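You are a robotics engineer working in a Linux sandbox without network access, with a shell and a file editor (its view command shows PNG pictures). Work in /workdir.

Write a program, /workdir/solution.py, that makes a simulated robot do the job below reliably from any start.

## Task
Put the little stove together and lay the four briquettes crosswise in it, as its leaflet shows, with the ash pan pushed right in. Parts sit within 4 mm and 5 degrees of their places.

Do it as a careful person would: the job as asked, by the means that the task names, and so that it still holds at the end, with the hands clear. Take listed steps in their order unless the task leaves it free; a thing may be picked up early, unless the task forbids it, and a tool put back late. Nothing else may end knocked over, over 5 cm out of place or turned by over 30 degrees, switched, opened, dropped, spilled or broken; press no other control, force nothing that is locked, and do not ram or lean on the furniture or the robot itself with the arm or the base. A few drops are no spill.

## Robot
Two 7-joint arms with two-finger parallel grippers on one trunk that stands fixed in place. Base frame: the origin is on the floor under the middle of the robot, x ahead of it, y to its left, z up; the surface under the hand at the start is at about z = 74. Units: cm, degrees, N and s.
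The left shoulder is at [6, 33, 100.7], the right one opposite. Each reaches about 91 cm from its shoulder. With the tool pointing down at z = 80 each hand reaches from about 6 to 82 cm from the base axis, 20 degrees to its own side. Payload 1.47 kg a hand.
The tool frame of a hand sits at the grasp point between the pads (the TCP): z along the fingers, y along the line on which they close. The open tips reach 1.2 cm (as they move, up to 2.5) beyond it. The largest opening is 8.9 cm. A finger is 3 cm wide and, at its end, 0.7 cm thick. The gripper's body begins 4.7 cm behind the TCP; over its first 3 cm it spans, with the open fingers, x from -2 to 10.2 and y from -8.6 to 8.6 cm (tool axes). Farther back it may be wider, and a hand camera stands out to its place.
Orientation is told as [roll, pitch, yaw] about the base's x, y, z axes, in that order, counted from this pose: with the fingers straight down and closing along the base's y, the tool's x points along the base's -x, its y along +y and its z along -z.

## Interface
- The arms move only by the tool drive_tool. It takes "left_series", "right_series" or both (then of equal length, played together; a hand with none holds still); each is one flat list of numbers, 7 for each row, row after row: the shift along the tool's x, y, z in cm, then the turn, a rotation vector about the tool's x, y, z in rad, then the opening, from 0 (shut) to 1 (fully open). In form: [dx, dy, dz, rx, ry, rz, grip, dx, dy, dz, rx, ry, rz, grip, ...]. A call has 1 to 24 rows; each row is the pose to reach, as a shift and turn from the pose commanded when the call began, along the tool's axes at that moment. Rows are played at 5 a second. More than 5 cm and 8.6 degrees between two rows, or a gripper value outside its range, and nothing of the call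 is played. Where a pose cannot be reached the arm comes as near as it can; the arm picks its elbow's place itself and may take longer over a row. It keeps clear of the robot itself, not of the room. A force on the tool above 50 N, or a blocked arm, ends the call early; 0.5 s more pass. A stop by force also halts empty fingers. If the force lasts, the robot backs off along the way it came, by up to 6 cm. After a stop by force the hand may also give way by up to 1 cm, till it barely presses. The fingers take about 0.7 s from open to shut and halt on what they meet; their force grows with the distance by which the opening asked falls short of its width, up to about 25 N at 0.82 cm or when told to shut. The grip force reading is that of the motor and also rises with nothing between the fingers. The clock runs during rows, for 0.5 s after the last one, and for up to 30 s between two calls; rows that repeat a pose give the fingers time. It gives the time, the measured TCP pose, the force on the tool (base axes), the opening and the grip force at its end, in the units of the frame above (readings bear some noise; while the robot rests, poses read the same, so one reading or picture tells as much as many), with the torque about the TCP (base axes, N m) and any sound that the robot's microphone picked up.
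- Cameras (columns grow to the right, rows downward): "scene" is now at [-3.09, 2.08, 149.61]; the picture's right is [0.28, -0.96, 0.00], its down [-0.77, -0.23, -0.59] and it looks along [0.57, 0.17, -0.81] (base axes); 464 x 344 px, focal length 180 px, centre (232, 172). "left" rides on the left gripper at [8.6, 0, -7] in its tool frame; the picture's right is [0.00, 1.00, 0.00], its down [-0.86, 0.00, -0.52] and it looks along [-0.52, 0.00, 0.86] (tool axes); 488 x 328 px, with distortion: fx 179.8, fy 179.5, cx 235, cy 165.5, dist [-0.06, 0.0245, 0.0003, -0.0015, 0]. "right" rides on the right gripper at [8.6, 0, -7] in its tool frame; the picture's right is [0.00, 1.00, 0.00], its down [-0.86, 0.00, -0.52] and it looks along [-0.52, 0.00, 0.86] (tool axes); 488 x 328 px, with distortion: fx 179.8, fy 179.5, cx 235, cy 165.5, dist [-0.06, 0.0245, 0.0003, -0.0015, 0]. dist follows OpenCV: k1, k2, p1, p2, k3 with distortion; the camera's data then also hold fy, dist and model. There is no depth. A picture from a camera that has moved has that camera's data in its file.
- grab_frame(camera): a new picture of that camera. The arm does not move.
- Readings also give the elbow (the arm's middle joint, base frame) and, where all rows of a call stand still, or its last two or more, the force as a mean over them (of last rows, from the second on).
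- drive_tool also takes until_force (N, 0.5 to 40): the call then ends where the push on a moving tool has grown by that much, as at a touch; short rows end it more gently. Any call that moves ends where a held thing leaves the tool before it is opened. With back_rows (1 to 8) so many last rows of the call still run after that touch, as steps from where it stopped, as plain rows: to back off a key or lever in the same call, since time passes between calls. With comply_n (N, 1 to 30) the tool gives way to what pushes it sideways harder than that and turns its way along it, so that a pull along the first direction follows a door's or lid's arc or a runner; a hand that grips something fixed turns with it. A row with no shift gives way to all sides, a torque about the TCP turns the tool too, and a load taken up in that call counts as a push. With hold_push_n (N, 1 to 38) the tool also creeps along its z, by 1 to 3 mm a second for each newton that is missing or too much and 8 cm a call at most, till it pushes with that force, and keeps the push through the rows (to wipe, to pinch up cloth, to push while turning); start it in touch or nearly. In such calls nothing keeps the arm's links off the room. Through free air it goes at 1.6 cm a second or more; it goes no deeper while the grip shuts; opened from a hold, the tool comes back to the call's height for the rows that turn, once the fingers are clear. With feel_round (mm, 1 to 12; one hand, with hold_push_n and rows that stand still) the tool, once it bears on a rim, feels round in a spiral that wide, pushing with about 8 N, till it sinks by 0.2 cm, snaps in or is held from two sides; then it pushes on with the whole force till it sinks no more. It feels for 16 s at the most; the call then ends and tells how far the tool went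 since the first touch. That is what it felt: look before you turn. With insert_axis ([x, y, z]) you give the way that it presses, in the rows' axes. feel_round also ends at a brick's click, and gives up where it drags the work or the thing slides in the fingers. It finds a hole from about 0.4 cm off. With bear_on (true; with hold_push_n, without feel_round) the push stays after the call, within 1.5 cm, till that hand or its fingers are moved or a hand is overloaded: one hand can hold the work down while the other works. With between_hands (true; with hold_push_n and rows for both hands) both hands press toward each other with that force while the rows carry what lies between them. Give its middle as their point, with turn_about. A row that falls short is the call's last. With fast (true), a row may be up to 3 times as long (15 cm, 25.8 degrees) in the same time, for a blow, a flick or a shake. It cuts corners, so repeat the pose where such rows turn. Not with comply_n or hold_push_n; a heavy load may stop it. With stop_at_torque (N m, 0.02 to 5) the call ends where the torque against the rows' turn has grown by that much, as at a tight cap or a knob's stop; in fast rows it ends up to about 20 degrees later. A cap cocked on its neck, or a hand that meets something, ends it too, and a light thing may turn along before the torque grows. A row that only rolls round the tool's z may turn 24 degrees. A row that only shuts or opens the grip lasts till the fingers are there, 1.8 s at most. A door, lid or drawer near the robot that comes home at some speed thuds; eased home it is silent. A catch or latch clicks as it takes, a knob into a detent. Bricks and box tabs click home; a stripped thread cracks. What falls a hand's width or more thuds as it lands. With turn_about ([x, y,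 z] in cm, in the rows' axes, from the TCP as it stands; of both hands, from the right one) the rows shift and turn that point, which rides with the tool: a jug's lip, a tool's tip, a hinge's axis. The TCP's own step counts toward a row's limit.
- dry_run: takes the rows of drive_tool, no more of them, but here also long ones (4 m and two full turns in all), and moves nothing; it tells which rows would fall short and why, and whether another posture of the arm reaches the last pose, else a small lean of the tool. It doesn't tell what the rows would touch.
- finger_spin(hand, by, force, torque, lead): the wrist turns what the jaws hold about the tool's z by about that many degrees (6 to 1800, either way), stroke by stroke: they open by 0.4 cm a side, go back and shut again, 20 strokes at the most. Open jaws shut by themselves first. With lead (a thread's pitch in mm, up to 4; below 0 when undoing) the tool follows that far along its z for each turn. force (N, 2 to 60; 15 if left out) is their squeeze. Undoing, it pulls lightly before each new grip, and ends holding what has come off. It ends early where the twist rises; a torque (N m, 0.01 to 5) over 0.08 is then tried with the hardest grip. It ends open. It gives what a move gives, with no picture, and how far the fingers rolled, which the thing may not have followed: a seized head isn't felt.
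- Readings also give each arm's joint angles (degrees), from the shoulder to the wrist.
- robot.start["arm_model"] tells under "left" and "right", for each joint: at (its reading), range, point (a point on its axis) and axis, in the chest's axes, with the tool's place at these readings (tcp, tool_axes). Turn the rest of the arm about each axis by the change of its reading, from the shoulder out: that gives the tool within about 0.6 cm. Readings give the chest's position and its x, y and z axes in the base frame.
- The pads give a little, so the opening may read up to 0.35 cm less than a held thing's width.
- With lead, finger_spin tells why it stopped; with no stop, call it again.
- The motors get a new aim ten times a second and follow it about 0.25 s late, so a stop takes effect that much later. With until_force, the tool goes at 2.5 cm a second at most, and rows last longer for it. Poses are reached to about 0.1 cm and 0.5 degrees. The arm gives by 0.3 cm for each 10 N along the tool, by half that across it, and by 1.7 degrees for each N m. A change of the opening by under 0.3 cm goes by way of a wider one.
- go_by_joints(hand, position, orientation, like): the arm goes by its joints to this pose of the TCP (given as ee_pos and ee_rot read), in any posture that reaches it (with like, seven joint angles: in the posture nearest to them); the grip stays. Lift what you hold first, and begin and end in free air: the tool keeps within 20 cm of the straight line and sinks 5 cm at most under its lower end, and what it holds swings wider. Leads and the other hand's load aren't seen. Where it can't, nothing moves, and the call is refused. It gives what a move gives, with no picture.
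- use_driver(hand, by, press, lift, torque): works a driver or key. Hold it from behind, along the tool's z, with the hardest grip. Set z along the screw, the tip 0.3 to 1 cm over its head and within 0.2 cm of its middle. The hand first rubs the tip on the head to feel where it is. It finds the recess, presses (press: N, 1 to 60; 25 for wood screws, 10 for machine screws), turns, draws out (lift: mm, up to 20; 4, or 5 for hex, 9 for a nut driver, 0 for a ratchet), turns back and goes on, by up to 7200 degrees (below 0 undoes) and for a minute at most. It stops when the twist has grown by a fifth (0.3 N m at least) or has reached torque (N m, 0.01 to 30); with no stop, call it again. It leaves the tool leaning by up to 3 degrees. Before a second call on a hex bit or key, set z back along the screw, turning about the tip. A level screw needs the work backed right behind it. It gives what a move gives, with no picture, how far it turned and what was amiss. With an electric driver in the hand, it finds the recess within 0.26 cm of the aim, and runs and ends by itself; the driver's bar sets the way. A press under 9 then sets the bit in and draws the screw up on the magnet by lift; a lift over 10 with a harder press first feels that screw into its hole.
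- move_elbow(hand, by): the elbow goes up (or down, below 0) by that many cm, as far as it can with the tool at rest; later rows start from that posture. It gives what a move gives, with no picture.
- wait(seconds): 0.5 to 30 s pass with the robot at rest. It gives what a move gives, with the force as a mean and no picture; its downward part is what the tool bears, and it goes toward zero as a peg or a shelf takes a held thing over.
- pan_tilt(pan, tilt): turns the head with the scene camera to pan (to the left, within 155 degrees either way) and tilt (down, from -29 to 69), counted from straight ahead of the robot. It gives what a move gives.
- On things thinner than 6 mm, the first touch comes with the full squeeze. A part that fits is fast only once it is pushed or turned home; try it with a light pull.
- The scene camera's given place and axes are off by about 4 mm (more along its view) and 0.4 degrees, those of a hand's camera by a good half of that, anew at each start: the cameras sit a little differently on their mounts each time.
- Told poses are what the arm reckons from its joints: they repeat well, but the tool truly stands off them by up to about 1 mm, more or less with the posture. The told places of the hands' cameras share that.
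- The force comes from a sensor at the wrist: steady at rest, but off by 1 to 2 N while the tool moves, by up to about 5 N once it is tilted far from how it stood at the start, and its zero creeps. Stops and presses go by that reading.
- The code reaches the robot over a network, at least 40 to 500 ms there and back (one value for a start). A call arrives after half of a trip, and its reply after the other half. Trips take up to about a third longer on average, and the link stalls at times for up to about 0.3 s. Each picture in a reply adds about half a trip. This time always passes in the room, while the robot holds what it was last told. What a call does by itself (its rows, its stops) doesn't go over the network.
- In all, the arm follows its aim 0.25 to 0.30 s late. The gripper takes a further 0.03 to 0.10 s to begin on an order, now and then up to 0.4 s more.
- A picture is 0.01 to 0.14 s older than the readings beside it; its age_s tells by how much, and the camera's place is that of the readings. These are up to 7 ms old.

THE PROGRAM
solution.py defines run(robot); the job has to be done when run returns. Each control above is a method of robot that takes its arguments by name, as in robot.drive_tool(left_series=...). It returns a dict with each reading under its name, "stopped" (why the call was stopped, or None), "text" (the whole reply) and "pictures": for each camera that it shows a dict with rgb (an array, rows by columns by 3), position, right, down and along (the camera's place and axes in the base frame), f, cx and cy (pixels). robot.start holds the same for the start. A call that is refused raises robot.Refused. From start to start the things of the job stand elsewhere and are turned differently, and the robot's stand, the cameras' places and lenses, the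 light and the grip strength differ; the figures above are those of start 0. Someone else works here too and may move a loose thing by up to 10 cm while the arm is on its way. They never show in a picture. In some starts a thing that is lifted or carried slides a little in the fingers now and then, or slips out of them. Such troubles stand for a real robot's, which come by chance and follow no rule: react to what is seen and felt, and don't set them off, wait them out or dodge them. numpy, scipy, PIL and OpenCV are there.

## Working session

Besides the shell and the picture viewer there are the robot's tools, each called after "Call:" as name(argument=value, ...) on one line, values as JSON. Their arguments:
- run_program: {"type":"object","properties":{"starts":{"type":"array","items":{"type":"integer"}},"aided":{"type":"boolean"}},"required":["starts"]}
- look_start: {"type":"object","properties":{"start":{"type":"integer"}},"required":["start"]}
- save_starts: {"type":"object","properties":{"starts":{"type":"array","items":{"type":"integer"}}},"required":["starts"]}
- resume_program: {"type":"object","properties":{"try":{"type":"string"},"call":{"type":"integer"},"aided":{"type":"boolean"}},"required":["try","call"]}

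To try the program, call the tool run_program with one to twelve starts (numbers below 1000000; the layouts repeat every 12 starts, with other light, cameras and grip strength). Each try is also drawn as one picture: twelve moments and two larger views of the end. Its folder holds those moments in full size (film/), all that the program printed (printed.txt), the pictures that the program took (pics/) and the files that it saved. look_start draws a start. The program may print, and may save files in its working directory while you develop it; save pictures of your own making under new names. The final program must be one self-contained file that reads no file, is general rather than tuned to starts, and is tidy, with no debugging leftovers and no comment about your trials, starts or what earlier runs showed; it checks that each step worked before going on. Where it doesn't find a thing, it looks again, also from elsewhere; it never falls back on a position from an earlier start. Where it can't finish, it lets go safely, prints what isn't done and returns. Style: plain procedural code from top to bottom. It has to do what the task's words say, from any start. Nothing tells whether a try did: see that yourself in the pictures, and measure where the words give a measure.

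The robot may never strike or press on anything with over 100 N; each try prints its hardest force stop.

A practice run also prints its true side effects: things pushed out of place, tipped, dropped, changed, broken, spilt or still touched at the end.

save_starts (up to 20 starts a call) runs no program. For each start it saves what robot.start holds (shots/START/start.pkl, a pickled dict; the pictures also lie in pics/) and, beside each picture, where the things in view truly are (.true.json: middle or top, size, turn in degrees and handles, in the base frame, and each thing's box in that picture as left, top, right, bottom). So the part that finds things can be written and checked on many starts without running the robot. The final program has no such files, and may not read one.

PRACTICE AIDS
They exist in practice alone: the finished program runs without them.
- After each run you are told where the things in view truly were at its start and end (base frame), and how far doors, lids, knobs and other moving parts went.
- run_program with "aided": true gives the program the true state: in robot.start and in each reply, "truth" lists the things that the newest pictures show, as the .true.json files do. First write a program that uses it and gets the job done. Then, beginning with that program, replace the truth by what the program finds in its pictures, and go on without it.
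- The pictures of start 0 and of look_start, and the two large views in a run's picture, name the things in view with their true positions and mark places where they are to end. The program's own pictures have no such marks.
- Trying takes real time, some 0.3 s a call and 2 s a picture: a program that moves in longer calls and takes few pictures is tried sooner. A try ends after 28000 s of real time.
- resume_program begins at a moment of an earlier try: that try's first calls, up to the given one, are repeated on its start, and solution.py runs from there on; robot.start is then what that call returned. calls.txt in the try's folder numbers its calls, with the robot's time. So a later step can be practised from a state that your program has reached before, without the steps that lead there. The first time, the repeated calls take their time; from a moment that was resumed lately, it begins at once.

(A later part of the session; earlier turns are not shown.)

View /workdir/pics/a.png

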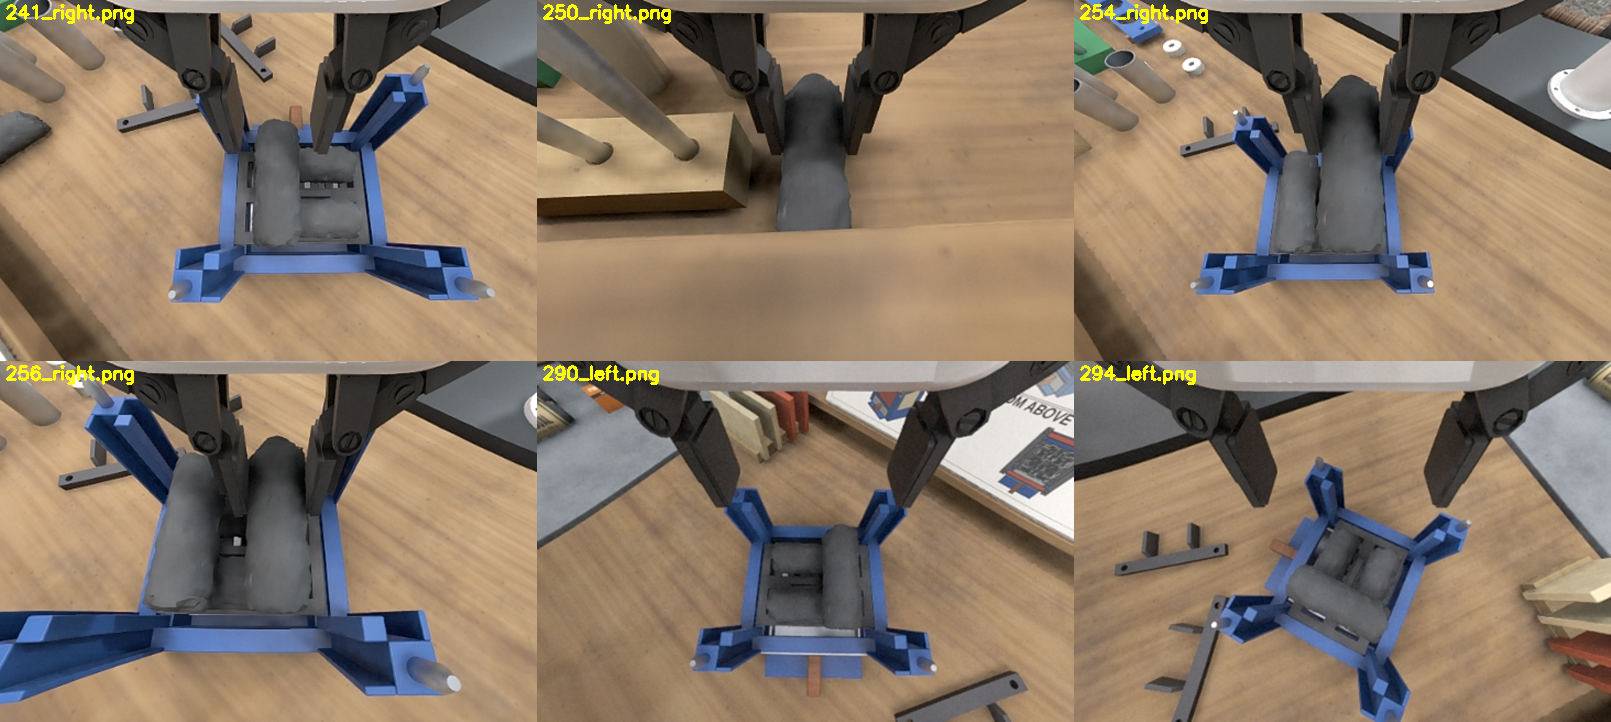

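Call:
run_program(starts=[179,280,381,482,583,684,785,886,987,1088,1189,1290])

```text
start 179: the program ran to its end; ended at 1290 s after 516 calls; force stops 0; side effects: none; picture: runs/040_start179/film.png
truly, at the start (base frame, cm): stove frame middle [67.4, 18.4, 81.5], turned -170.0 degrees; ash pan middle [47.1, 22.9, 75.8], turned 164.0 degrees; grate middle [52.9, 40.4, 74.8], turned -4.0 degrees; test briquette middle [72.5, -1.9, 75.7], turned 8.0 degrees; test briquette middle [71.2, -10.0, 75.7], turned 171.0 degrees; test briquette middle [72.3, -16.1, 75.7], turned 1.0 degrees; test briquette middle [69.7, -23.2, 75.7], turned 169.0 degrees; narrow clay tile middle [66.2, 38.4, 79.0], turned -89.0 degrees; narrow clay tile middle [69.6, 38.5, 79.0], turned -89.0 degrees; wide clay tile middle [73.0, 38.5, 79.0], turned -89.0 degrees; wide clay tile middle [76.4, 38.6, 79.0], turned -89.0 degrees; pot rest middle [41.0, 1.6, 75.0], turned 148.0 degrees; pot rest middle [56.1, -15.9, 75.0], turned 2.0 degrees; ejector disc middle [50.5, -31.5, 74.8], turned -90.0 degrees; press pipe middle [58.5, -30.5, 77.7], turned -90.0 degrees; wrapped briquette middle [42.0, 73.7, 75.9], turned 4.0 degrees
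truly, at the end (base frame, cm): stove frame middle [57.0, 8.2, 81.5], turned 156.0 degrees; ash pan middle [57.8, 10.0, 76.3], turned 156.0 degrees; grate middle [56.4, 6.6, 79.2], turned -24.0 degrees; test briquette middle [57.6, 9.0, 80.7], turned -24.0 degrees; test briquette middle [53.9, 7.7, 84.2], turned -114.0 degrees; test briquette middle [58.8, 5.6, 84.2], turned 66.0 degrees; test briquette middle [55.1, 4.2, 80.7], turned -24.0 degrees; narrow clay tile middle [49.4, 9.7, 83.2], turned -114.0 degrees; narrow clay tile middle [63.3, 3.4, 83.2], turned -115.0 degrees; wide clay tile middle [53.5, 0.3, 83.2], turned -24.0 degrees; wide clay tile middle [59.2, 12.8, 83.2], turned 156.0 degrees; pot rest middle [61.5, 4.2, 88.6], turned -24.0 degrees; pot rest middle [51.1, 8.9, 88.6], turned 156.0 degrees; guide plate middle [51.3, -59.0, 75.7], turned -90.0 degrees; plate rest middle [51.3, -59.0, 74.6], turned -90.0 degrees; wrapped briquette middle [42.0, 73.7, 75.9], turned 4.0 degrees
The stove is together.

start 280: the program ran to its end; ended at 729 s after 376 calls; force stops 0; side effects: none; picture: runs/040_start280/film.png
truly, at the start (base frame, cm): stove frame middle [66.5, -1.3, 81.5], turned -96.0 degrees; ash pan middle [43.6, 17.7, 75.8], turned 141.0 degrees; grate middle [53.1, 39.4, 74.8], turned 7.0 degrees; test briquette middle [72.0, -14.3, 75.7], turned 0.0 degrees; test briquette middle [72.2, -20.3, 75.7], turned 176.0 degrees; test briquette middle [74.1, -26.0, 75.7], turned 3.0 degrees; test briquette middle [70.9, -33.6, 75.7], turned -173.0 degrees; narrow clay tile middle [66.2, 30.2, 79.0], turned -91.0 degrees; narrow clay tile middle [69.6, 30.1, 79.0], turned -91.0 degrees; wide clay tile middle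 [73.0, 30.0, 79.0], turned -91.0 degrees; wide clay tile middle [76.4, 29.9, 79.0], turned -91.0 degrees; pot rest middle [37.0, -15.4, 75.0], turned 104.0 degrees; pot rest middle [53.6, -22.2, 75.0], turned 172.0 degrees; press pipe middle [58.5, -40.5, 77.7], turned -90.0 degrees; press pipe middle [66.5, -40.0, 77.7], turned -90.0 degrees; core pin middle [75.0, -41.1, 79.5], turned -90.0 degrees
truly, at the end (base frame, cm): stove frame middle [57.8, 3.3, 81.5], turned -75.0 degrees; ash pan middle [55.9, 2.8, 76.3], turned -75.0 degrees; grate middle [59.5, 3.7, 79.2], turned -75.0 degrees; test briquette middle [57.0, 3.2, 80.7], turned 106.0 degrees; test briquette middle [60.0, 1.2, 84.2], turned -165.0 degrees; test briquette middle [58.8, 6.3, 84.2], turned 15.0 degrees; test briquette middle [62.1, 4.5, 80.7], turned -74.0 degrees; narrow clay tile middle [61.4, -3.6, 83.2], turned 16.0 degrees; narrow clay tile middle [57.5, 11.2, 83.2], turned 15.0 degrees; wide clay tile middle [66.0, 5.6, 83.2], turned -75.0 degrees; wide clay tile middle [52.9, 2.0, 83.2], turned -75.0 degrees; pot rest middle [58.1, 9.3, 88.6], turned 105.0 degrees; pot rest middle [61.0, -1.8, 88.6], turned -75.0 degrees; wrapped briquette middle [42.0, 63.7, 75.9], turned 4.0 degrees; wrapped briquette middle [42.0, 71.1, 75.9], turned 2.0 degrees; ejector disc middle [50.0, -49.5, 74.8], turned -90.0 degrees
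The stove is together.

start 381: the program ran to its end; ended at 978 s after 478 calls; force stops 0; side effects: none; picture: runs/040_start381/film.png
truly, at the start (base frame, cm): stove frame middle [66.4, 8.2, 81.5], turned -89.0 degrees; ash pan middle [55.9, 30.7, 75.8], turned -90.0 degrees; grate middle [55.6, 49.5, 74.8], turned -53.0 degrees; test briquette middle [72.0, -4.3, 75.7], turned 0.0 degrees; test briquette middle [58.8, -5.1, 75.7], turned 168.0 degrees; test briquette middle [74.3, -15.1, 75.7], turned 7.0 degrees; test briquette middle [67.0, -21.8, 75.7], turned -176.0 degrees; narrow clay tile middle [68.4, 39.8, 79.0], turned -91.0 degrees; narrow clay tile middle [71.8, 39.7, 79.0], turned -91.0 degrees; wide clay tile middle [75.2, 39.7, 79.0], turned -91.0 degrees; wide clay tile middle [78.6, 39.6, 79.0], turned -91.0 degrees; pot rest middle [41.0, 2.6, 75.0], turned -28.0 degrees; pot rest middle [51.2, -14.8, 75.0], turned -98.0 degrees; wrapped briquette middle [42.0, 73.7, 75.9], turned 4.0 degrees; press pipe middle [58.5, -30.5, 77.7], turned -90.0 degrees; ejector disc middle [50.5, -31.5, 74.8], turned -90.0 degrees
truly, at the end (base frame, cm): stove frame middle [47.1, 11.2, 81.5], turned -128.0 degrees; ash pan middle [45.6, 12.4, 76.3], turned -128.0 degrees; grate middle [48.6, 10.0, 79.2], turned 52.0 degrees; test briquette middle [46.9, 8.0, 84.2], turned -38.0 degrees; test briquette middle [50.6, 8.3, 80.7], turned -128.0 degrees; test briquette middle [50.2, 12.1, 84.2], turned 141.0 degrees; test briquette middle [46.4, 11.8, 80.7], turned -129.0 degrees; narrow clay tile middle [43.8, 4.0, 83.2], turned -39.0 degrees; narrow clay tile middle [53.2, 16.0, 83.2], turned -39.0 degrees; wide clay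 tile middle [53.8, 5.8, 83.2], turned 52.0 degrees; wide clay tile middle [43.1, 14.4, 83.2], turned -128.0 degrees; pot rest middle [52.1, 14.5, 88.6], turned 51.0 degrees; pot rest middle [44.9, 5.6, 88.6], turned -129.0 degrees; guide plate middle [51.3, -59.0, 75.7], turned -90.0 degrees; plate rest middle [51.3, -59.0, 74.6], turned -90.0 degrees; wrapped briquette middle [42.0, 73.7, 75.9], turned 4.0 degrees
The stove is together.

start 482: the program ran to its end; ended at 763 s after 385 calls; force stops 0; side effects: none; picture: runs/040_start482/film.png
truly, at the start (base frame, cm): stove frame middle [65.8, 10.5, 81.5], turned -91.0 degrees; ash pan middle [42.8, 14.8, 75.8], turned -89.0 degrees; grate middle [32.1, 32.0, 74.8], turned -167.0 degrees; test briquette middle [71.9, -3.6, 75.7], turned -2.0 degrees; test briquette middle [73.3, -9.4, 75.7], turned 179.0 degrees; test briquette middle [73.0, -15.3, 75.7], turned 3.0 degrees; test briquette middle [70.8, -24.4, 75.7], turned -178.0 degrees; narrow clay tile middle [60.3, 37.3, 79.0], turned -108.0 degrees; narrow clay tile middle [63.5, 36.3, 79.0], turned -108.0 degrees; wide clay tile middle [66.8, 35.3, 79.0], turned -108.0 degrees; wide clay tile middle [70.0, 34.3, 79.0], turned -108.0 degrees; pot rest middle [33.8, -1.0, 75.0], turned 52.0 degrees; pot rest middle [58.1, -9.3, 75.0], turned 150.0 degrees; slotted block middle [65.1, 35.8, 75.3], turned -108.0 degrees; ejector disc middle [50.5, -31.5, 74.8], turned -90.0 degrees; press pipe middle [58.5, -30.5, 77.7], turned -90.0 degrees
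truly, at the end (base frame, cm): stove frame middle [51.5, 11.1, 81.5], turned -45.0 degrees; ash pan middle [50.2, 9.6, 76.3], turned -45.0 degrees; grate middle [52.9, 12.3, 79.2], turned 135.0 degrees; test briquette middle [54.7, 14.2, 80.7], turned -45.0 degrees; test briquette middle [50.8, 14.1, 84.2], turned -135.0 degrees; test briquette middle [54.7, 10.4, 84.2], turned 44.0 degrees; test briquette middle [50.9, 10.5, 80.7], turned -45.0 degrees; narrow clay tile middle [58.1, 6.9, 83.2], turned -135.0 degrees; narrow clay tile middle [47.5, 17.7, 83.2], turned -136.0 degrees; wide clay tile middle [57.7, 17.0, 83.2], turned 135.0 degrees; wide clay tile middle [48.0, 7.5, 83.2], turned 135.0 degrees; pot rest middle [56.8, 8.3, 88.6], turned -45.0 degrees; pot rest middle [48.8, 16.4, 88.6], turned 135.0 degrees; guide plate middle [51.3, -59.0, 75.7], turned -90.0 degrees; plate rest middle [51.3, -59.0, 74.6], turned -90.0 degrees; wrapped briquette middle [42.0, 73.7, 75.9], turned 4.0 degrees
The stove is together.

start 583: the program ran to its end; ended at 753 s after 369 calls; force stops 0; side effects: none; picture: runs/040_start583/film.png
truly, at the start (base frame, cm): stove frame middle [49.3, -1.3, 81.5], turned -178.0 degrees; ash pan middle [54.7, 17.0, 75.8], turned -90.0 degrees; grate middle [52.1, 35.9, 74.8], turned 144.0 degrees; test briquette middle [73.6, -9.2, 75.7], turned 84.0 degrees; test briquette middle [72.0, -20.1, 75.7], turned -180.0 degrees; test briquette middle [72.0, -25.9, 75.7], turned 0.0 degrees; test briquette middle [72.0, -31.7, 75.7], turned -180.0 degrees; narrow clay tile middle [66.9, 29.5, 79.0], turned -90.0 degrees; narrow clay tile middle [70.3, 29.5, 79.0], turned -90.0 degrees; wide clay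 tile middle [73.7, 29.5, 79.0], turned -90.0 degrees; wide clay tile middle [77.1, 29.5, 79.0], turned -90.0 degrees; pot rest middle [46.1, -30.7, 75.0], turned 114.0 degrees; pot rest middle [59.6, -23.0, 75.0], turned -180.0 degrees; ejector disc middle [50.5, -41.5, 74.8], turned -90.0 degrees; press pipe middle [58.5, -40.5, 77.7], turned -90.0 degrees; ejector disc middle [50.0, -49.5, 74.8], turned -90.0 degrees
truly, at the end (base frame, cm): stove frame middle [49.3, -1.3, 81.5], turned -178.0 degrees; ash pan middle [49.2, 0.7, 76.3], turned -178.0 degrees; grate middle [49.5, -3.1, 79.2], turned -178.0 degrees; test briquette middle [49.6, -5.7, 80.7], turned -178.0 degrees; test briquette middle [49.4, -0.3, 80.7], turned -178.0 degrees; test briquette middle [52.1, -2.9, 84.2], turned 92.0 degrees; test briquette middle [46.7, -3.0, 84.2], turned -88.0 degrees; narrow clay tile middle [41.8, -3.4, 83.2], turned -88.0 degrees; narrow clay tile middle [57.1, -2.8, 83.2], turned -88.0 degrees; wide clay tile middle [49.7, -9.9, 83.2], turned 2.0 degrees; wide clay tile middle [49.2, 3.7, 83.2], turned 2.0 degrees; pot rest middle [55.2, -2.8, 88.6], turned 2.0 degrees; pot rest middle [43.7, -3.3, 88.6], turned -178.0 degrees; wrapped briquette middle [42.0, 63.7, 75.9], turned 4.0 degrees; ejector disc middle [50.0, -49.5, 74.8], turned -90.0 degrees; wrapped briquette middle [42.0, 71.1, 75.9], turned 2.0 degrees
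Looking again, as the pot rest is not where it was.
The stove is together.

start 684: the program ran to its end; ended at 696 s after 366 calls; force stops 0; side effects: none; picture: runs/040_start684/film.png
truly, at the start (base frame, cm): stove frame middle [67.8, -1.0, 81.5], turned -95.0 degrees; ash pan middle [43.1, 5.4, 75.8], turned -88.0 degrees; grate middle [53.6, 32.6, 74.8], turned 162.0 degrees; test briquette middle [74.2, -14.3, 75.7], turned 6.0 degrees; test briquette middle [72.4, -20.2, 75.7], turned -176.0 degrees; test briquette middle [72.0, -25.9, 75.7], turned 0.0 degrees; test briquette middle [74.7, -32.4, 75.7], turned -170.0 degrees; narrow clay tile middle [66.9, 29.5, 79.0], turned -90.0 degrees; narrow clay tile middle [70.3, 29.5, 79.0], turned -90.0 degrees; wide clay tile middle [73.7, 29.5, 79.0], turned -90.0 degrees; wide clay tile middle [77.1, 29.5, 79.0], turned -90.0 degrees; pot rest middle [41.2, -17.4, 75.0], turned -117.0 degrees; pot rest middle [61.8, -23.7, 75.0], turned -176.0 degrees; address label middle [59.5, 75.5, 81.5], turned -90.0 degrees; wrapped briquette middle [42.0, 63.7, 75.9], turned 4.0 degrees; wrapped briquette middle [42.0, 71.1, 75.9], turned 2.0 degrees
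truly, at the end (base frame, cm): stove frame middle [56.7, 4.7, 81.5], turned -71.0 degrees; ash pan middle [54.9, 3.9, 76.3], turned -71.0 degrees; grate middle [58.5, 5.2, 79.2], turned 109.0 degrees; test briquette middle [59.1, 2.6, 84.2], turned 19.0 degrees; test briquette middle [55.9, 4.5, 80.7], turned 108.0 degrees; test briquette middle [60.9, 6.2, 80.7], turned 108.0 degrees; test briquette middle [57.6, 7.8, 84.2], turned -162.0 degrees; narrow clay tile middle [60.8, -1.9, 83.2], turned 19.0 degrees; narrow clay tile middle [56.0, 12.5, 83.2], turned 19.0 degrees; wide clay tile middle [64.9, 7.3, 83.2], turned -71.0 degrees; wide clay tile middle [51.9, 3.1, 83.2], turned -71.0 degrees; pot rest middle [56.6, 10.7, 88.6], turned 109.0 degrees; pot rest middle [60.2, -0.2, 88.6], turned -71.0 degrees; wrapped briquette middle [42.0, 63.7, 75.9], turned 4.0 degrees; ejector disc middle [50.0, -49.5, 74.8], turned -90.0 degrees; wrapped briquette middle [42.0, 71.1, 75.9], turned 2.0 degrees
The stove is together.

start 785: the program ran to its end; ended at 884 s after 441 calls; force stops 0; side effects: none; picture: runs/040_start785/film.png
truly, at the start (base frame, cm): stove frame middle [67.5, -1.2, 81.5], turned -93.0 degrees; ash pan middle [45.8, 14.1, 75.8], turned -99.0 degrees; grate middle [43.6, 34.2, 74.8], turned -155.0 degrees; test briquette middle [73.6, -14.7, 75.7], turned 3.0 degrees; test briquette middle [70.2, -20.2, 75.7], turned -178.0 degrees; test briquette middle [72.0, -25.9, 75.7], turned 0.0 degrees; test briquette middle [59.7, -29.6, 75.7], turned -169.0 degrees; narrow clay tile middle [66.9, 29.5, 79.0], turned -90.0 degrees; narrow clay tile middle [70.3, 29.5, 79.0], turned -90.0 degrees; wide clay tile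 middle [73.7, 29.5, 79.0], turned -90.0 degrees; wide clay tile middle [77.1, 29.5, 79.0], turned -90.0 degrees; pot rest middle [43.4, -2.8, 75.0], turned -66.0 degrees; pot rest middle [48.8, -25.8, 75.0], turned -8.0 degrees; ejector disc middle [50.5, -41.5, 74.8], turned -90.0 degrees; press pipe middle [58.5, -40.5, 77.7], turned -90.0 degrees; press pipe middle [66.5, -40.0, 77.7], turned -90.0 degrees
truly, at the end (base frame, cm): stove frame middle [48.9, 13.6, 81.5], turned -69.0 degrees; ash pan middle [47.1, 12.9, 76.3], turned -69.0 degrees; grate middle [50.7, 14.2, 79.2], turned 111.0 degrees; test briquette middle [49.6, 16.7, 84.2], turned 21.0 degrees; test briquette middle [51.4, 11.7, 84.2], turned -158.0 degrees; test briquette middle [48.1, 13.2, 80.7], turned -69.0 degrees; test briquette middle [52.9, 15.2, 80.7], turned -69.0 degrees; narrow clay tile middle [53.4, 7.1, 83.2], turned 21.0 degrees; narrow clay tile middle [47.9, 21.4, 83.2], turned 21.0 degrees; wide clay tile middle [56.9, 16.7, 83.2], turned -69.0 degrees; wide clay tile middle [44.2, 11.8, 83.2], turned -68.0 degrees; pot rest middle [48.6, 19.6, 88.6], turned 111.0 degrees; pot rest middle [52.6, 9.0, 88.6], turned -69.0 degrees; wrapped briquette middle [42.0, 63.7, 75.9], turned 4.0 degrees; ejector disc middle [50.0, -49.5, 74.8], turned -90.0 degrees; wrapped briquette middle [42.0, 71.1, 75.9], turned 2.0 degrees
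Looking again, as the wide tile slipped out of the fingers.
The stove is together.

start 886: the program ran to its end; ended at 718 s after 387 calls; force stops 0; side effects: none; picture: runs/040_start886/film.png
truly, at the start (base frame, cm): stove frame middle [66.1, 9.2, 81.5], turned -98.0 degrees; ash pan middle [54.2, 28.5, 75.8], turned -83.0 degrees; grate middle [55.4, 46.2, 74.8], turned 140.0 degrees; test briquette middle [75.8, -4.4, 75.7], turned 3.0 degrees; test briquette middle [73.5, -10.1, 75.7], turned 177.0 degrees; test briquette middle [74.0, -17.0, 75.7], turned -17.0 degrees; test briquette middle [74.9, -24.8, 75.7], turned 178.0 degrees; narrow clay tile middle [67.3, 39.3, 79.0], turned -90.0 degrees; narrow clay tile middle [70.7, 39.3, 79.0], turned -90.0 degrees; wide clay tile middle [74.1, 39.3, 79.0], turned -90.0 degrees; wide clay tile middle [77.5, 39.3, 79.0], turned -90.0 degrees; pot rest middle [55.2, -13.2, 75.0], turned 57.0 degrees; pot rest middle [38.9, -12.3, 75.0], turned -12.0 degrees; wrapped briquette middle [42.0, 73.7, 75.9], turned 4.0 degrees; wrapped briquette middle [42.0, 81.1, 75.9], turned 2.0 degrees; ejector disc middle [50.5, -31.5, 74.8], turned -90.0 degrees
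truly, at the end (base frame, cm): stove frame middle [53.8, 9.9, 81.5], turned -50.0 degrees; ash pan middle [52.3, 8.6, 76.3], turned -50.0 degrees; grate middle [55.2, 11.1, 79.2], turned 130.0 degrees; test briquette middle [53.4, 13.2, 84.2], turned 40.0 degrees; test briquette middle [53.1, 9.3, 80.7], turned 130.0 degrees; test briquette middle [57.1, 12.8, 80.7], turned 130.0 degrees; test briquette middle [56.7, 9.0, 84.2], turned -139.0 degrees; narrow clay tile middle [60.0, 5.3, 83.2], turned 41.0 degrees; narrow clay tile middle [50.2, 16.9, 83.2], turned 40.0 degrees; wide clay tile middle [60.3, 15.4, 83.2], turned -50.0 degrees; wide clay tile middle [50.0, 6.6, 83.2], turned 130.0 degrees; pot rest middle [51.4, 15.4, 88.6], turned 130.0 degrees; pot rest middle [58.8, 6.7, 88.6], turned -50.0 degrees; guide plate middle [51.3, -59.0, 75.7], turned -90.0 degrees; plate rest middle [51.3, -59.0, 74.6], turned -90.0 degrees; wrapped briquette middle [42.0, 73.7, 75.9], turned 4.0 degrees
The stove is together.

start 987: the program ran to its end; ended at 750 s after 381 calls; force stops 0; side effects: none; picture: runs/040_start987/film.png
truly, at the start (base frame, cm): stove frame middle [66.2, 2.8, 81.5], turned -89.0 degrees; ash pan middle [39.3, 14.8, 75.8], turned -48.0 degrees; grate middle [50.9, 39.8, 74.8], turned 165.0 degrees; test briquette middle [72.0, -9.3, 75.7], turned 0.0 degrees; test briquette middle [72.9, -14.9, 75.7], turned 175.0 degrees; test briquette middle [75.6, -20.7, 75.7], turned 2.0 degrees; test briquette middle [71.4, -27.6, 75.7], turned -170.0 degrees; narrow clay tile middle [64.7, 25.3, 79.0], turned -67.0 degrees; narrow clay tile middle [67.8, 26.7, 79.0], turned -67.0 degrees; wide clay tile middle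 [70.9, 28.0, 79.0], turned -67.0 degrees; wide clay tile middle [74.1, 29.4, 79.0], turned -67.0 degrees; pot rest middle [42.6, -8.4, 75.0], turned 93.0 degrees; pot rest middle [58.2, -16.8, 75.0], turned -161.0 degrees; wrapped briquette middle [42.0, 68.7, 75.9], turned 4.0 degrees; wrapped briquette middle [42.0, 76.1, 75.9], turned 2.0 degrees; address label middle [59.5, 80.5, 81.5], turned -90.0 degrees
truly, at the end (base frame, cm): stove frame middle [50.0, 10.1, 81.5], turned -66.0 degrees; ash pan middle [48.2, 9.3, 76.3], turned -66.0 degrees; grate middle [51.7, 10.8, 79.2], turned 115.0 degrees; test briquette middle [49.2, 10.0, 80.7], turned 115.0 degrees; test briquette middle [52.7, 8.3, 84.2], turned -156.0 degrees; test briquette middle [50.6, 13.3, 84.2], turned 25.0 degrees; test briquette middle [54.1, 12.1, 80.7], turned -66.0 degrees; narrow clay tile middle [54.7, 3.9, 83.2], turned 24.0 degrees; narrow clay tile middle [48.6, 17.8, 83.2], turned 24.0 degrees; wide clay tile middle [57.9, 13.6, 83.2], turned -65.0 degrees; wide clay tile middle [45.4, 8.1, 83.2], turned -66.0 degrees; pot rest middle [49.3, 16.1, 88.6], turned 114.0 degrees; pot rest middle [54.0, 5.7, 88.6], turned -66.0 degrees; wrapped briquette middle [42.0, 68.7, 75.9], turned 4.0 degrees; guide plate middle [51.3, -64.0, 75.7], turned -90.0 degrees; ejector disc middle [50.0, -44.5, 74.8], turned -90.0 degrees
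The stove is together.

start 1088: the program ran to its end; ended at 797 s after 411 calls; force stops 0; side effects: none; picture: runs/040_start1088/film.png
truly, at the start (base frame, cm): stove frame middle [50.8, -11.9, 81.5], turned -15.0 degrees; ash pan middle [54.7, 7.0, 75.8], turned -90.0 degrees; grate middle [53.8, 28.0, 74.8], turned 145.0 degrees; test briquette middle [72.0, -24.3, 75.7], turned 0.0 degrees; test briquette middle [72.0, -30.1, 75.7], turned -180.0 degrees; test briquette middle [72.0, -35.9, 75.7], turned 0.0 degrees; test briquette middle [72.0, -41.7, 75.7], turned -180.0 degrees; narrow clay tile middle [66.9, 19.5, 79.0], turned -90.0 degrees; narrow clay tile middle [70.3, 19.5, 79.0], turned -90.0 degrees; wide clay tile middle [73.7, 19.5, 79.0], turned -90.0 degrees; wide clay tile middle [77.1, 19.5, 79.0], turned -90.0 degrees; pot rest middle [71.4, -9.3, 75.0], turned -176.0 degrees; pot rest middle [59.6, -33.0, 75.0], turned 180.0 degrees; press pipe middle [58.5, -50.5, 77.7], turned -90.0 degrees; ejector disc middle [50.5, -51.5, 74.8], turned -90.0 degrees; ejector disc middle [50.0, -59.5, 74.8], turned -90.0 degrees
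truly, at the end (base frame, cm): stove frame middle [48.7, -8.5, 81.5], turned -15.0 degrees; ash pan middle [48.2, -10.4, 76.3], turned -15.0 degrees; grate middle [49.2, -6.8, 79.2], turned 164.0 degrees; test briquette middle [50.0, -4.2, 80.7], turned -14.0 degrees; test briquette middle [46.6, -6.2, 84.2], turned -105.0 degrees; test briquette middle [51.9, -7.4, 84.2], turned 74.0 degrees; test briquette middle [48.5, -9.3, 80.7], turned 164.0 degrees; narrow clay tile middle [56.5, -8.8, 83.2], turned -105.0 degrees; narrow clay tile middle [41.9, -4.8, 83.2], turned -105.0 degrees; wide clay tile middle [51.0, -0.3, 83.2], turned 165.0 degrees; wide clay tile middle [47.4, -13.4, 83.2], turned -15.0 degrees; pot rest middle [43.7, -5.3, 88.6], turned 165.0 degrees; pot rest middle [54.8, -8.3, 88.6], turned -15.0 degrees; wrapped briquette middle [42.0, 53.7, 75.9], turned 4.0 degrees; wrapped briquette middle [42.0, 61.1, 75.9], turned 2.0 degrees; ejector disc middle [50.0, -59.5, 74.8], turned -90.0 degrees
Looking again, as the pot rest is not where it was.
The stove is together.

start 1189: the program ran to its end; ended at 835 s after 373 calls; force stops 0; side effects: none; picture: runs/040_start1189/film.png
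truly, at the start (base frame, cm): stove frame middle [63.5, 8.5, 81.5], turned -87.0 degrees; ash pan middle [41.7, 25.3, 75.8], turned -79.0 degrees; grate middle [46.4, 46.9, 74.8], turned -16.0 degrees; test briquette middle [72.8, -4.5, 75.7], turned -3.0 degrees; test briquette middle [71.6, -10.3, 75.7], turned -179.0 degrees; test briquette middle [72.1, -16.2, 75.7], turned -5.0 degrees; test briquette middle [74.6, -22.7, 75.7], turned -171.0 degrees; narrow clay tile middle [65.5, 36.0, 79.0], turned -76.0 degrees; narrow clay tile middle [68.8, 36.8, 79.0], turned -76.0 degrees; wide clay tile middle [72.2, 37.6, 79.0], turned -76.0 degrees; wide clay tile middle [75.5, 38.4, 79.0], turned -76.0 degrees; pot rest middle [47.1, -11.4, 75.0], turned 22.0 degrees; pot rest middle [60.1, -14.1, 75.0], turned -167.0 degrees; ejector disc middle [50.5, -31.5, 74.8], turned -90.0 degrees; press pipe middle [58.5, -30.5, 77.7], turned -90.0 degrees; ejector disc middle [50.0, -39.5, 74.8], turned -90.0 degrees
truly, at the end (base frame, cm): stove frame middle [50.3, 11.9, 81.5], turned -57.0 degrees; ash pan middle [48.6, 10.8, 76.3], turned -57.0 degrees; grate middle [51.9, 12.8, 79.2], turned -57.0 degrees; test briquette middle [54.0, 14.3, 80.7], turned -56.0 degrees; test briquette middle [53.2, 10.6, 84.2], turned -146.0 degrees; test briquette middle [49.4, 11.3, 80.7], turned -57.0 degrees; test briquette middle [50.3, 15.1, 84.2], turned -147.0 degrees; narrow clay tile middle [55.9, 6.4, 83.2], turned 33.0 degrees; narrow clay tile middle [47.6, 19.2, 83.2], turned 33.0 degrees; wide clay tile middle [57.5, 16.6, 83.2], turned -57.0 degrees; wide clay tile middle [46.1, 9.1, 83.2], turned -57.0 degrees; pot rest middle [48.7, 17.7, 88.6], turned 123.0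 degrees; pot rest middle [54.9, 8.1, 88.6], turned -57.0 degrees; guide plate middle [51.3, -59.0, 75.7], turned -90.0 degrees; plate rest middle [51.3, -59.0, 74.6], turned -90.0 degrees; wrapped briquette middle [42.0, 73.7, 75.9], turned 4.0 degrees
The stove is together.

start 1290: the program ran to its end; ended at 905 s after 442 calls; force stops 0; side effects: none; picture: runs/040_start1290/film.png
truly, at the start (base frame, cm): stove frame middle [65.3, 9.0, 81.5], turned -90.0 degrees; ash pan middle [54.7, 27.0, 75.8], turned -90.0 degrees; grate middle [49.3, 45.7, 74.8], turned 134.0 degrees; test briquette middle [64.8, -3.9, 75.7], turned -11.0 degrees; test briquette middle [73.1, -13.3, 75.7], turned -109.0 degrees; test briquette middle [60.1, -18.7, 75.7], turned -81.0 degrees; test briquette middle [72.0, -21.7, 75.7], turned -180.0 degrees; narrow clay tile middle [66.9, 39.5, 79.0], turned -90.0 degrees; narrow clay tile middle [70.3, 39.5, 79.0], turned -90.0 degrees; wide clay tile middle [73.7, 39.5, 79.0], turned -90.0 degrees; wide clay tile middle [77.1, 39.5, 79.0], turned -90.0 degrees; pot rest middle [48.8, -15.3, 75.0], turned 28.0 degrees; pot rest middle [39.2, 7.0, 75.0], turned -19.0 degrees; wrapped briquette middle [42.0, 73.7, 75.9], turned 4.0 degrees; wrapped briquette middle [42.0, 81.1, 75.9], turned 2.0 degrees; ejector disc middle [50.5, -31.5, 74.8], turned -90.0 degrees
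truly, at the end (base frame, cm): stove frame middle [51.1, 12.8, 81.5], turned -56.0 degrees; ash pan middle [49.5, 11.7, 76.3], turned -56.0 degrees; grate middle [52.6, 13.8, 79.2], turned 124.0 degrees; test briquette middle [54.8, 15.2, 80.7], turned -57.0 degrees; test briquette middle [50.3, 12.3, 80.7], turned -56.0 degrees; test briquette middle [53.9, 11.6, 84.2], turned -146.0 degrees; test briquette middle [51.0, 16.0, 84.2], turned -147.0 degrees; narrow clay tile middle [56.7, 7.4, 83.2], turned 34.0 degrees; narrow clay tile middle [48.4, 20.1, 83.2], turned 33.0 degrees; wide clay tile middle [58.3, 17.5, 83.2], turned -57.0 degrees; wide clay tile middle [46.9, 10.0, 83.2], turned 124.0 degrees; pot rest middle [55.7, 9.0, 88.6], turned -57.0 degrees; pot rest middle [49.4, 18.5, 88.6], turned 124.0 degrees; guide plate middle [51.3, -59.0, 75.7], turned -90.0 degrees; plate rest middle [51.3, -59.0, 74.6], turned -90.0 degrees; wrapped briquette middle [42.0, 73.7, 75.9], turned 4.0 degrees
Looking again, as the narrow tile slipped out of the fingers.
The stove is together.
```

```bash
cd /workdir && cat > e040.txt <<'EOF'
179|57.0 8.2 156|57.8 10.0 76.3 156,56.4 6.6 79.2 -24,57.6 9.0 80.7 -24,53.9 7.7 84.2 -114,58.8 5.6 84.2 66,55.1 4.2 80.7 -24,49.4 9.7 83.2 -114,63.3 3.4 83.2 -115,53.5 0.3 83.2 -24,59.2 12.8 83.2 156,61.5 4.2 88.6 -24,51.1 8.9 88.6 156
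280|57.8 3.3 -75|55.9 2.8 76.3 -75,59.5 3.7 79.2 -75,57.0 3.2 80.7 106,60.0 1.2 84.2 -165,58.8 6.3 84.2 15,62.1 4.5 80.7 -74,61.4 -3.6 83.2 16,57.5 11.2 83.2 15,66.0 5.6 83.2 -75,52.9 2.0 83.2 -75,58.1 9.3 88.6 105,61.0 -1.8 88.6 -75
381|47.1 11.2 -128|45.6 12.4 76.3 -128,48.6 10.0 79.2 52,46.9 8.0 84.2 -38,50.6 8.3 80.7 -128,50.2 12.1 84.2 141,46.4 11.8 80.7 -129,43.8 4.0 83.2 -39,53.2 16.0 83.2 -39,53.8 5.8 83.2 52,43.1 14.4 83.2 -128,52.1 14.5 88.6 51,44.9 5.6 88.6 -129
482|51.5 11.1 -45|50.2 9.6 76.3 -45,52.9 12.3 79.2 135,54.7 14.2 80.7 -45,50.8 14.1 84.2 -135,54.7 10.4 84.2 44,50.9 10.5 80.7 -45,58.1 6.9 83.2 -135,47.5 17.7 83.2 -136,57.7 17.0 83.2 135,48.0 7.5 83.2 135,56.8 8.3 88.6 -45,48.8 16.4 88.6 135
583|49.3 -1.3 -178|49.2 0.7 76.3 -178,49.5 -3.1 79.2 -178,49.6 -5.7 80.7 -178,49.4 -0.3 80.7 -178,52.1 -2.9 84.2 92,46.7 -3.0 84.2 -88,41.8 -3.4 83.2 -88,57.1 -2.8 83.2 -88,49.7 -9.9 83.2 2,49.2 3.7 83.2 2,55.2 -2.8 88.6 2,43.7 -3.3 88.6 -178
684|56.7 4.7 -71|54.9 3.9 76.3 -71,58.5 5.2 79.2 109,59.1 2.6 84.2 19,55.9 4.5 80.7 108,60.9 6.2 80.7 108,57.6 7.8 84.2 -162,60.8 -1.9 83.2 19,56.0 12.5 83.2 19,64.9 7.3 83.2 -71,51.9 3.1 83.2 -71,56.6 10.7 88.6 109,60.2 -0.2 88.6 -71
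785|48.9 13.6 -69|47.1 12.9 76.3 -69,50.7 14.2 79.2 111,49.6 16.7 84.2 21,51.4 11.7 84.2 -158,48.1 13.2 80.7 -69,52.9 15.2 80.7 -69,53.4 7.1 83.2 21,47.9 21.4 83.2 21,56.9 16.7 83.2 -69,44.2 11.8 83.2 -68,48.6 19.6 88.6 111,52.6 9.0 88.6 -69
886|53.8 9.9 -50|52.3 8.6 76.3 -50,55.2 11.1 79.2 130,53.4 13.2 84.2 40,53.1 9.3 80.7 130,57.1 12.8 80.7 130,56.7 9.0 84.2 -139,60.0 5.3 83.2 41,50.2 16.9 83.2 40,60.3 15.4 83.2 -50,50.0 6.6 83.2 130,51.4 15.4 88.6 130,58.8 6.7 88.6 -50
987|50.0 10.1 -66|48.2 9.3 76.3 -66,51.7 10.8 79.2 115,49.2 10.0 80.7 115,52.7 8.3 84.2 -156,50.6 13.3 84.2 25,54.1 12.1 80.7 -66,54.7 3.9 83.2 24,48.6 17.8 83.2 24,57.9 13.6 83.2 -65,45.4 8.1 83.2 -66,49.3 16.1 88.6 114,54.0 5.7 88.6 -66
1088|48.7 -8.5 -15|48.2 -10.4 76.3 -15,49.2 -6.8 79.2 164,50.0 -4.2 80.7 -14,46.6 -6.2 84.2 -105,51.9 -7.4 84.2 74,48.5 -9.3 80.7 164,56.5 -8.8 83.2 -105,41.9 -4.8 83.2 -105,51.0 -0.3 83.2 165,47.4 -13.4 83.2 -15,43.7 -5.3 88.6 165,54.8 -8.3 88.6 -15
1189|50.3 11.9 -57|48.6 10.8 76.3 -57,51.9 12.8 79.2 -57,54.0 14.3 80.7 -56,53.2 10.6 84.2 -146,49.4 11.3 80.7 -57,50.3 15.1 84.2 -147,55.9 6.4 83.2 33,47.6 19.2 83.2 33,57.5 16.6 83.2 -57,46.1 9.1 83.2 -57,48.7 17.7 88.6 123,54.9 8.1 88.6 -57
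1290|51.1 12.8 -56|49.5 11.7 76.3 -56,52.6 13.8 79.2 124,54.8 15.2 80.7 -57,50.3 12.3 80.7 -56,53.9 11.6 84.2 -146,51.0 16.0 84.2 -147,56.7 7.4 83.2 34,48.4 20.1 83.2 33,58.3 17.5 83.2 -57,46.9 10.0 83.2 124,55.7 9.0 88.6 -57,49.4 18.5 88.6 124
EOF
python endchk.py < e040.txt; cmp solution.py runs/040_start179/solution.py && cmp solution.py solution_039.py && echo same; grep -n -i -E "debug|trial|start [0-9]|truth|open\(|pickle|TODO" solution.py
```

```text
179 places 12 worst b 0.22 cm, n 0.8 deg | p0.02 g0.12 b0.22 b0.06 b0.12 b0.09 n0.07 n0.10 w0.08 w0.12 r0.06 r0.06
280 places 12 worst b 0.18 cm, b 1.1 deg | p0.02 g0.05 b0.17 b0.18 b0.04 b0.06 n0.05 n0.09 w0.13 w0.00 r0.08 r0.04
381 places 12 worst grate 0.17 cm, pan 0.5 deg | p0.03 g0.17 b0.10 b0.15 b0.12 b0.03 n0.16 n0.08 w0.07 w0.05 r0.11 r0.04
482 places 12 worst pan 0.16 cm, pan 0.5 deg | p0.16 g0.15 b0.04 b0.15 b0.07 b0.08 n0.01 n0.11 w0.14 w0.13 r0.07 r0.06
583 places 12 worst b 0.17 cm, pan 0.5 deg | p0.05 g0.13 b0.11 b0.16 b0.06 b0.17 n0.04 n0.14 w0.05 w0.14 r0.11 r0.04
684 places 12 worst pan 0.19 cm, pan 0.5 deg | p0.19 g0.15 b0.16 b0.13 b0.09 b0.09 n0.07 n0.06 w0.14 w0.01 r0.06 r0.04
785 places 12 worst grate 0.17 cm, b 0.9 deg | p0.02 g0.17 b0.04 b0.10 b0.09 b0.13 n0.13 n0.13 w0.02 w0.04 r0.13 r0.11
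886 places 12 worst b 0.17 cm, b 0.6 deg | p0.04 g0.09 b0.12 b0.01 b0.08 b0.17 n0.10 n0.06 w0.06 w0.06 r0.03 r0.05
987 places 12 worst b 0.28 cm, grate 1.1 deg | p0.02 g0.10 b0.28 b0.06 b0.10 b0.21 n0.06 n0.09 w0.07 w0.06 r0.06 r0.15
1088 places 12 worst b 0.19 cm, b 1.3 deg | p0.02 g0.04 b0.13 b0.10 b0.19 b0.11 n0.03 n0.09 w0.08 w0.04 r0.06 r0.12
1189 places 12 worst b 0.15 cm, b 0.9 deg | p0.08 g0.15 b0.02 b0.03 b0.15 b0.00 n0.08 n0.04 w0.03 w0.06 r0.08 r0.04
1290 places 12 worst b 0.15 cm, pan 0.5 deg | p0.04 g0.05 b0.05 b0.03 b0.15 b0.08 n0.07 n0.05 w0.06 w0.03 r0.02 r0.04
same
```

View /workdir/runs/040_start179/film.png

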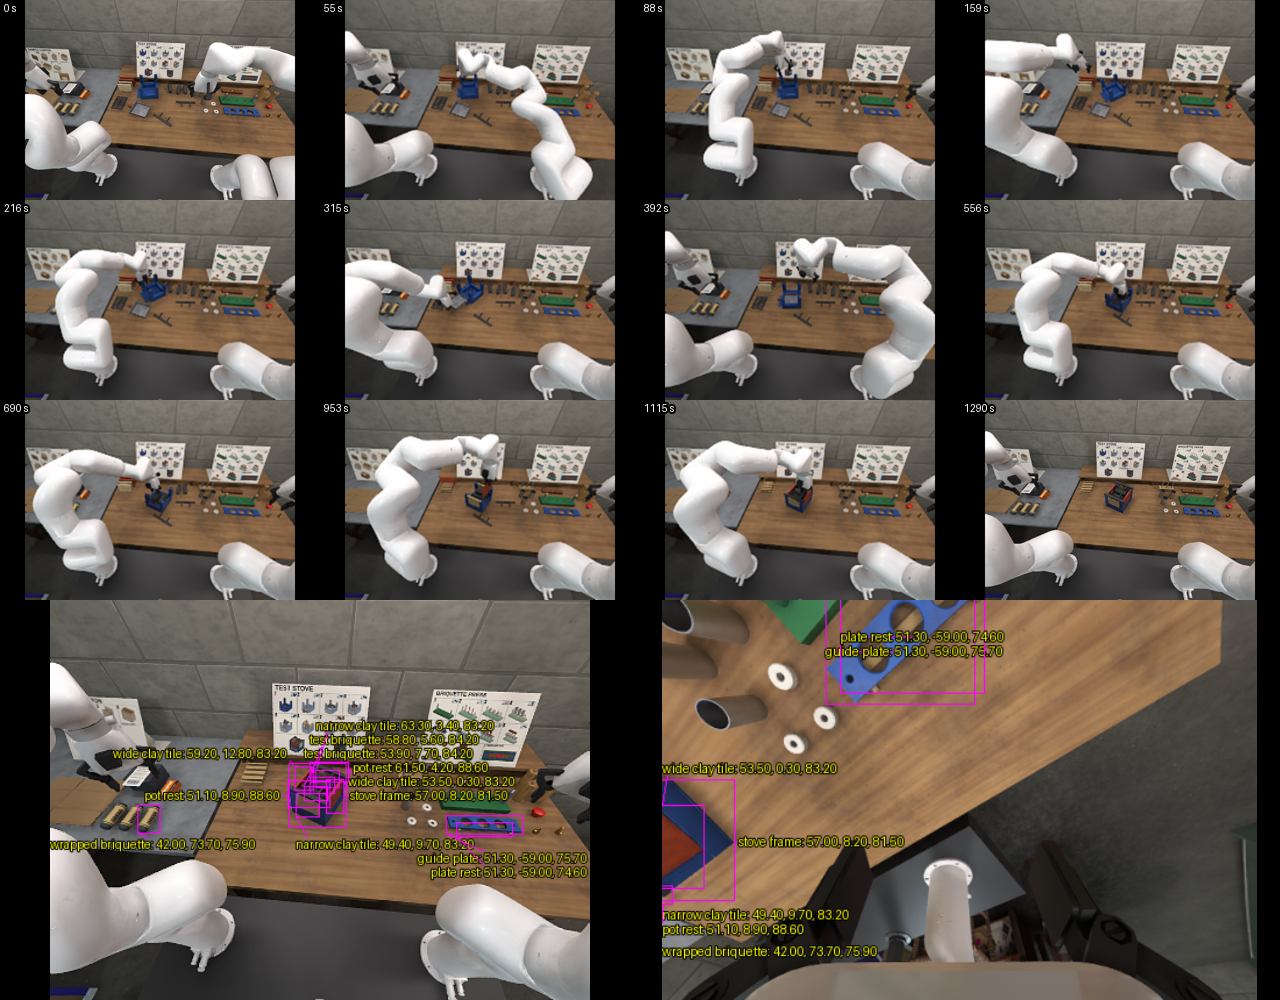

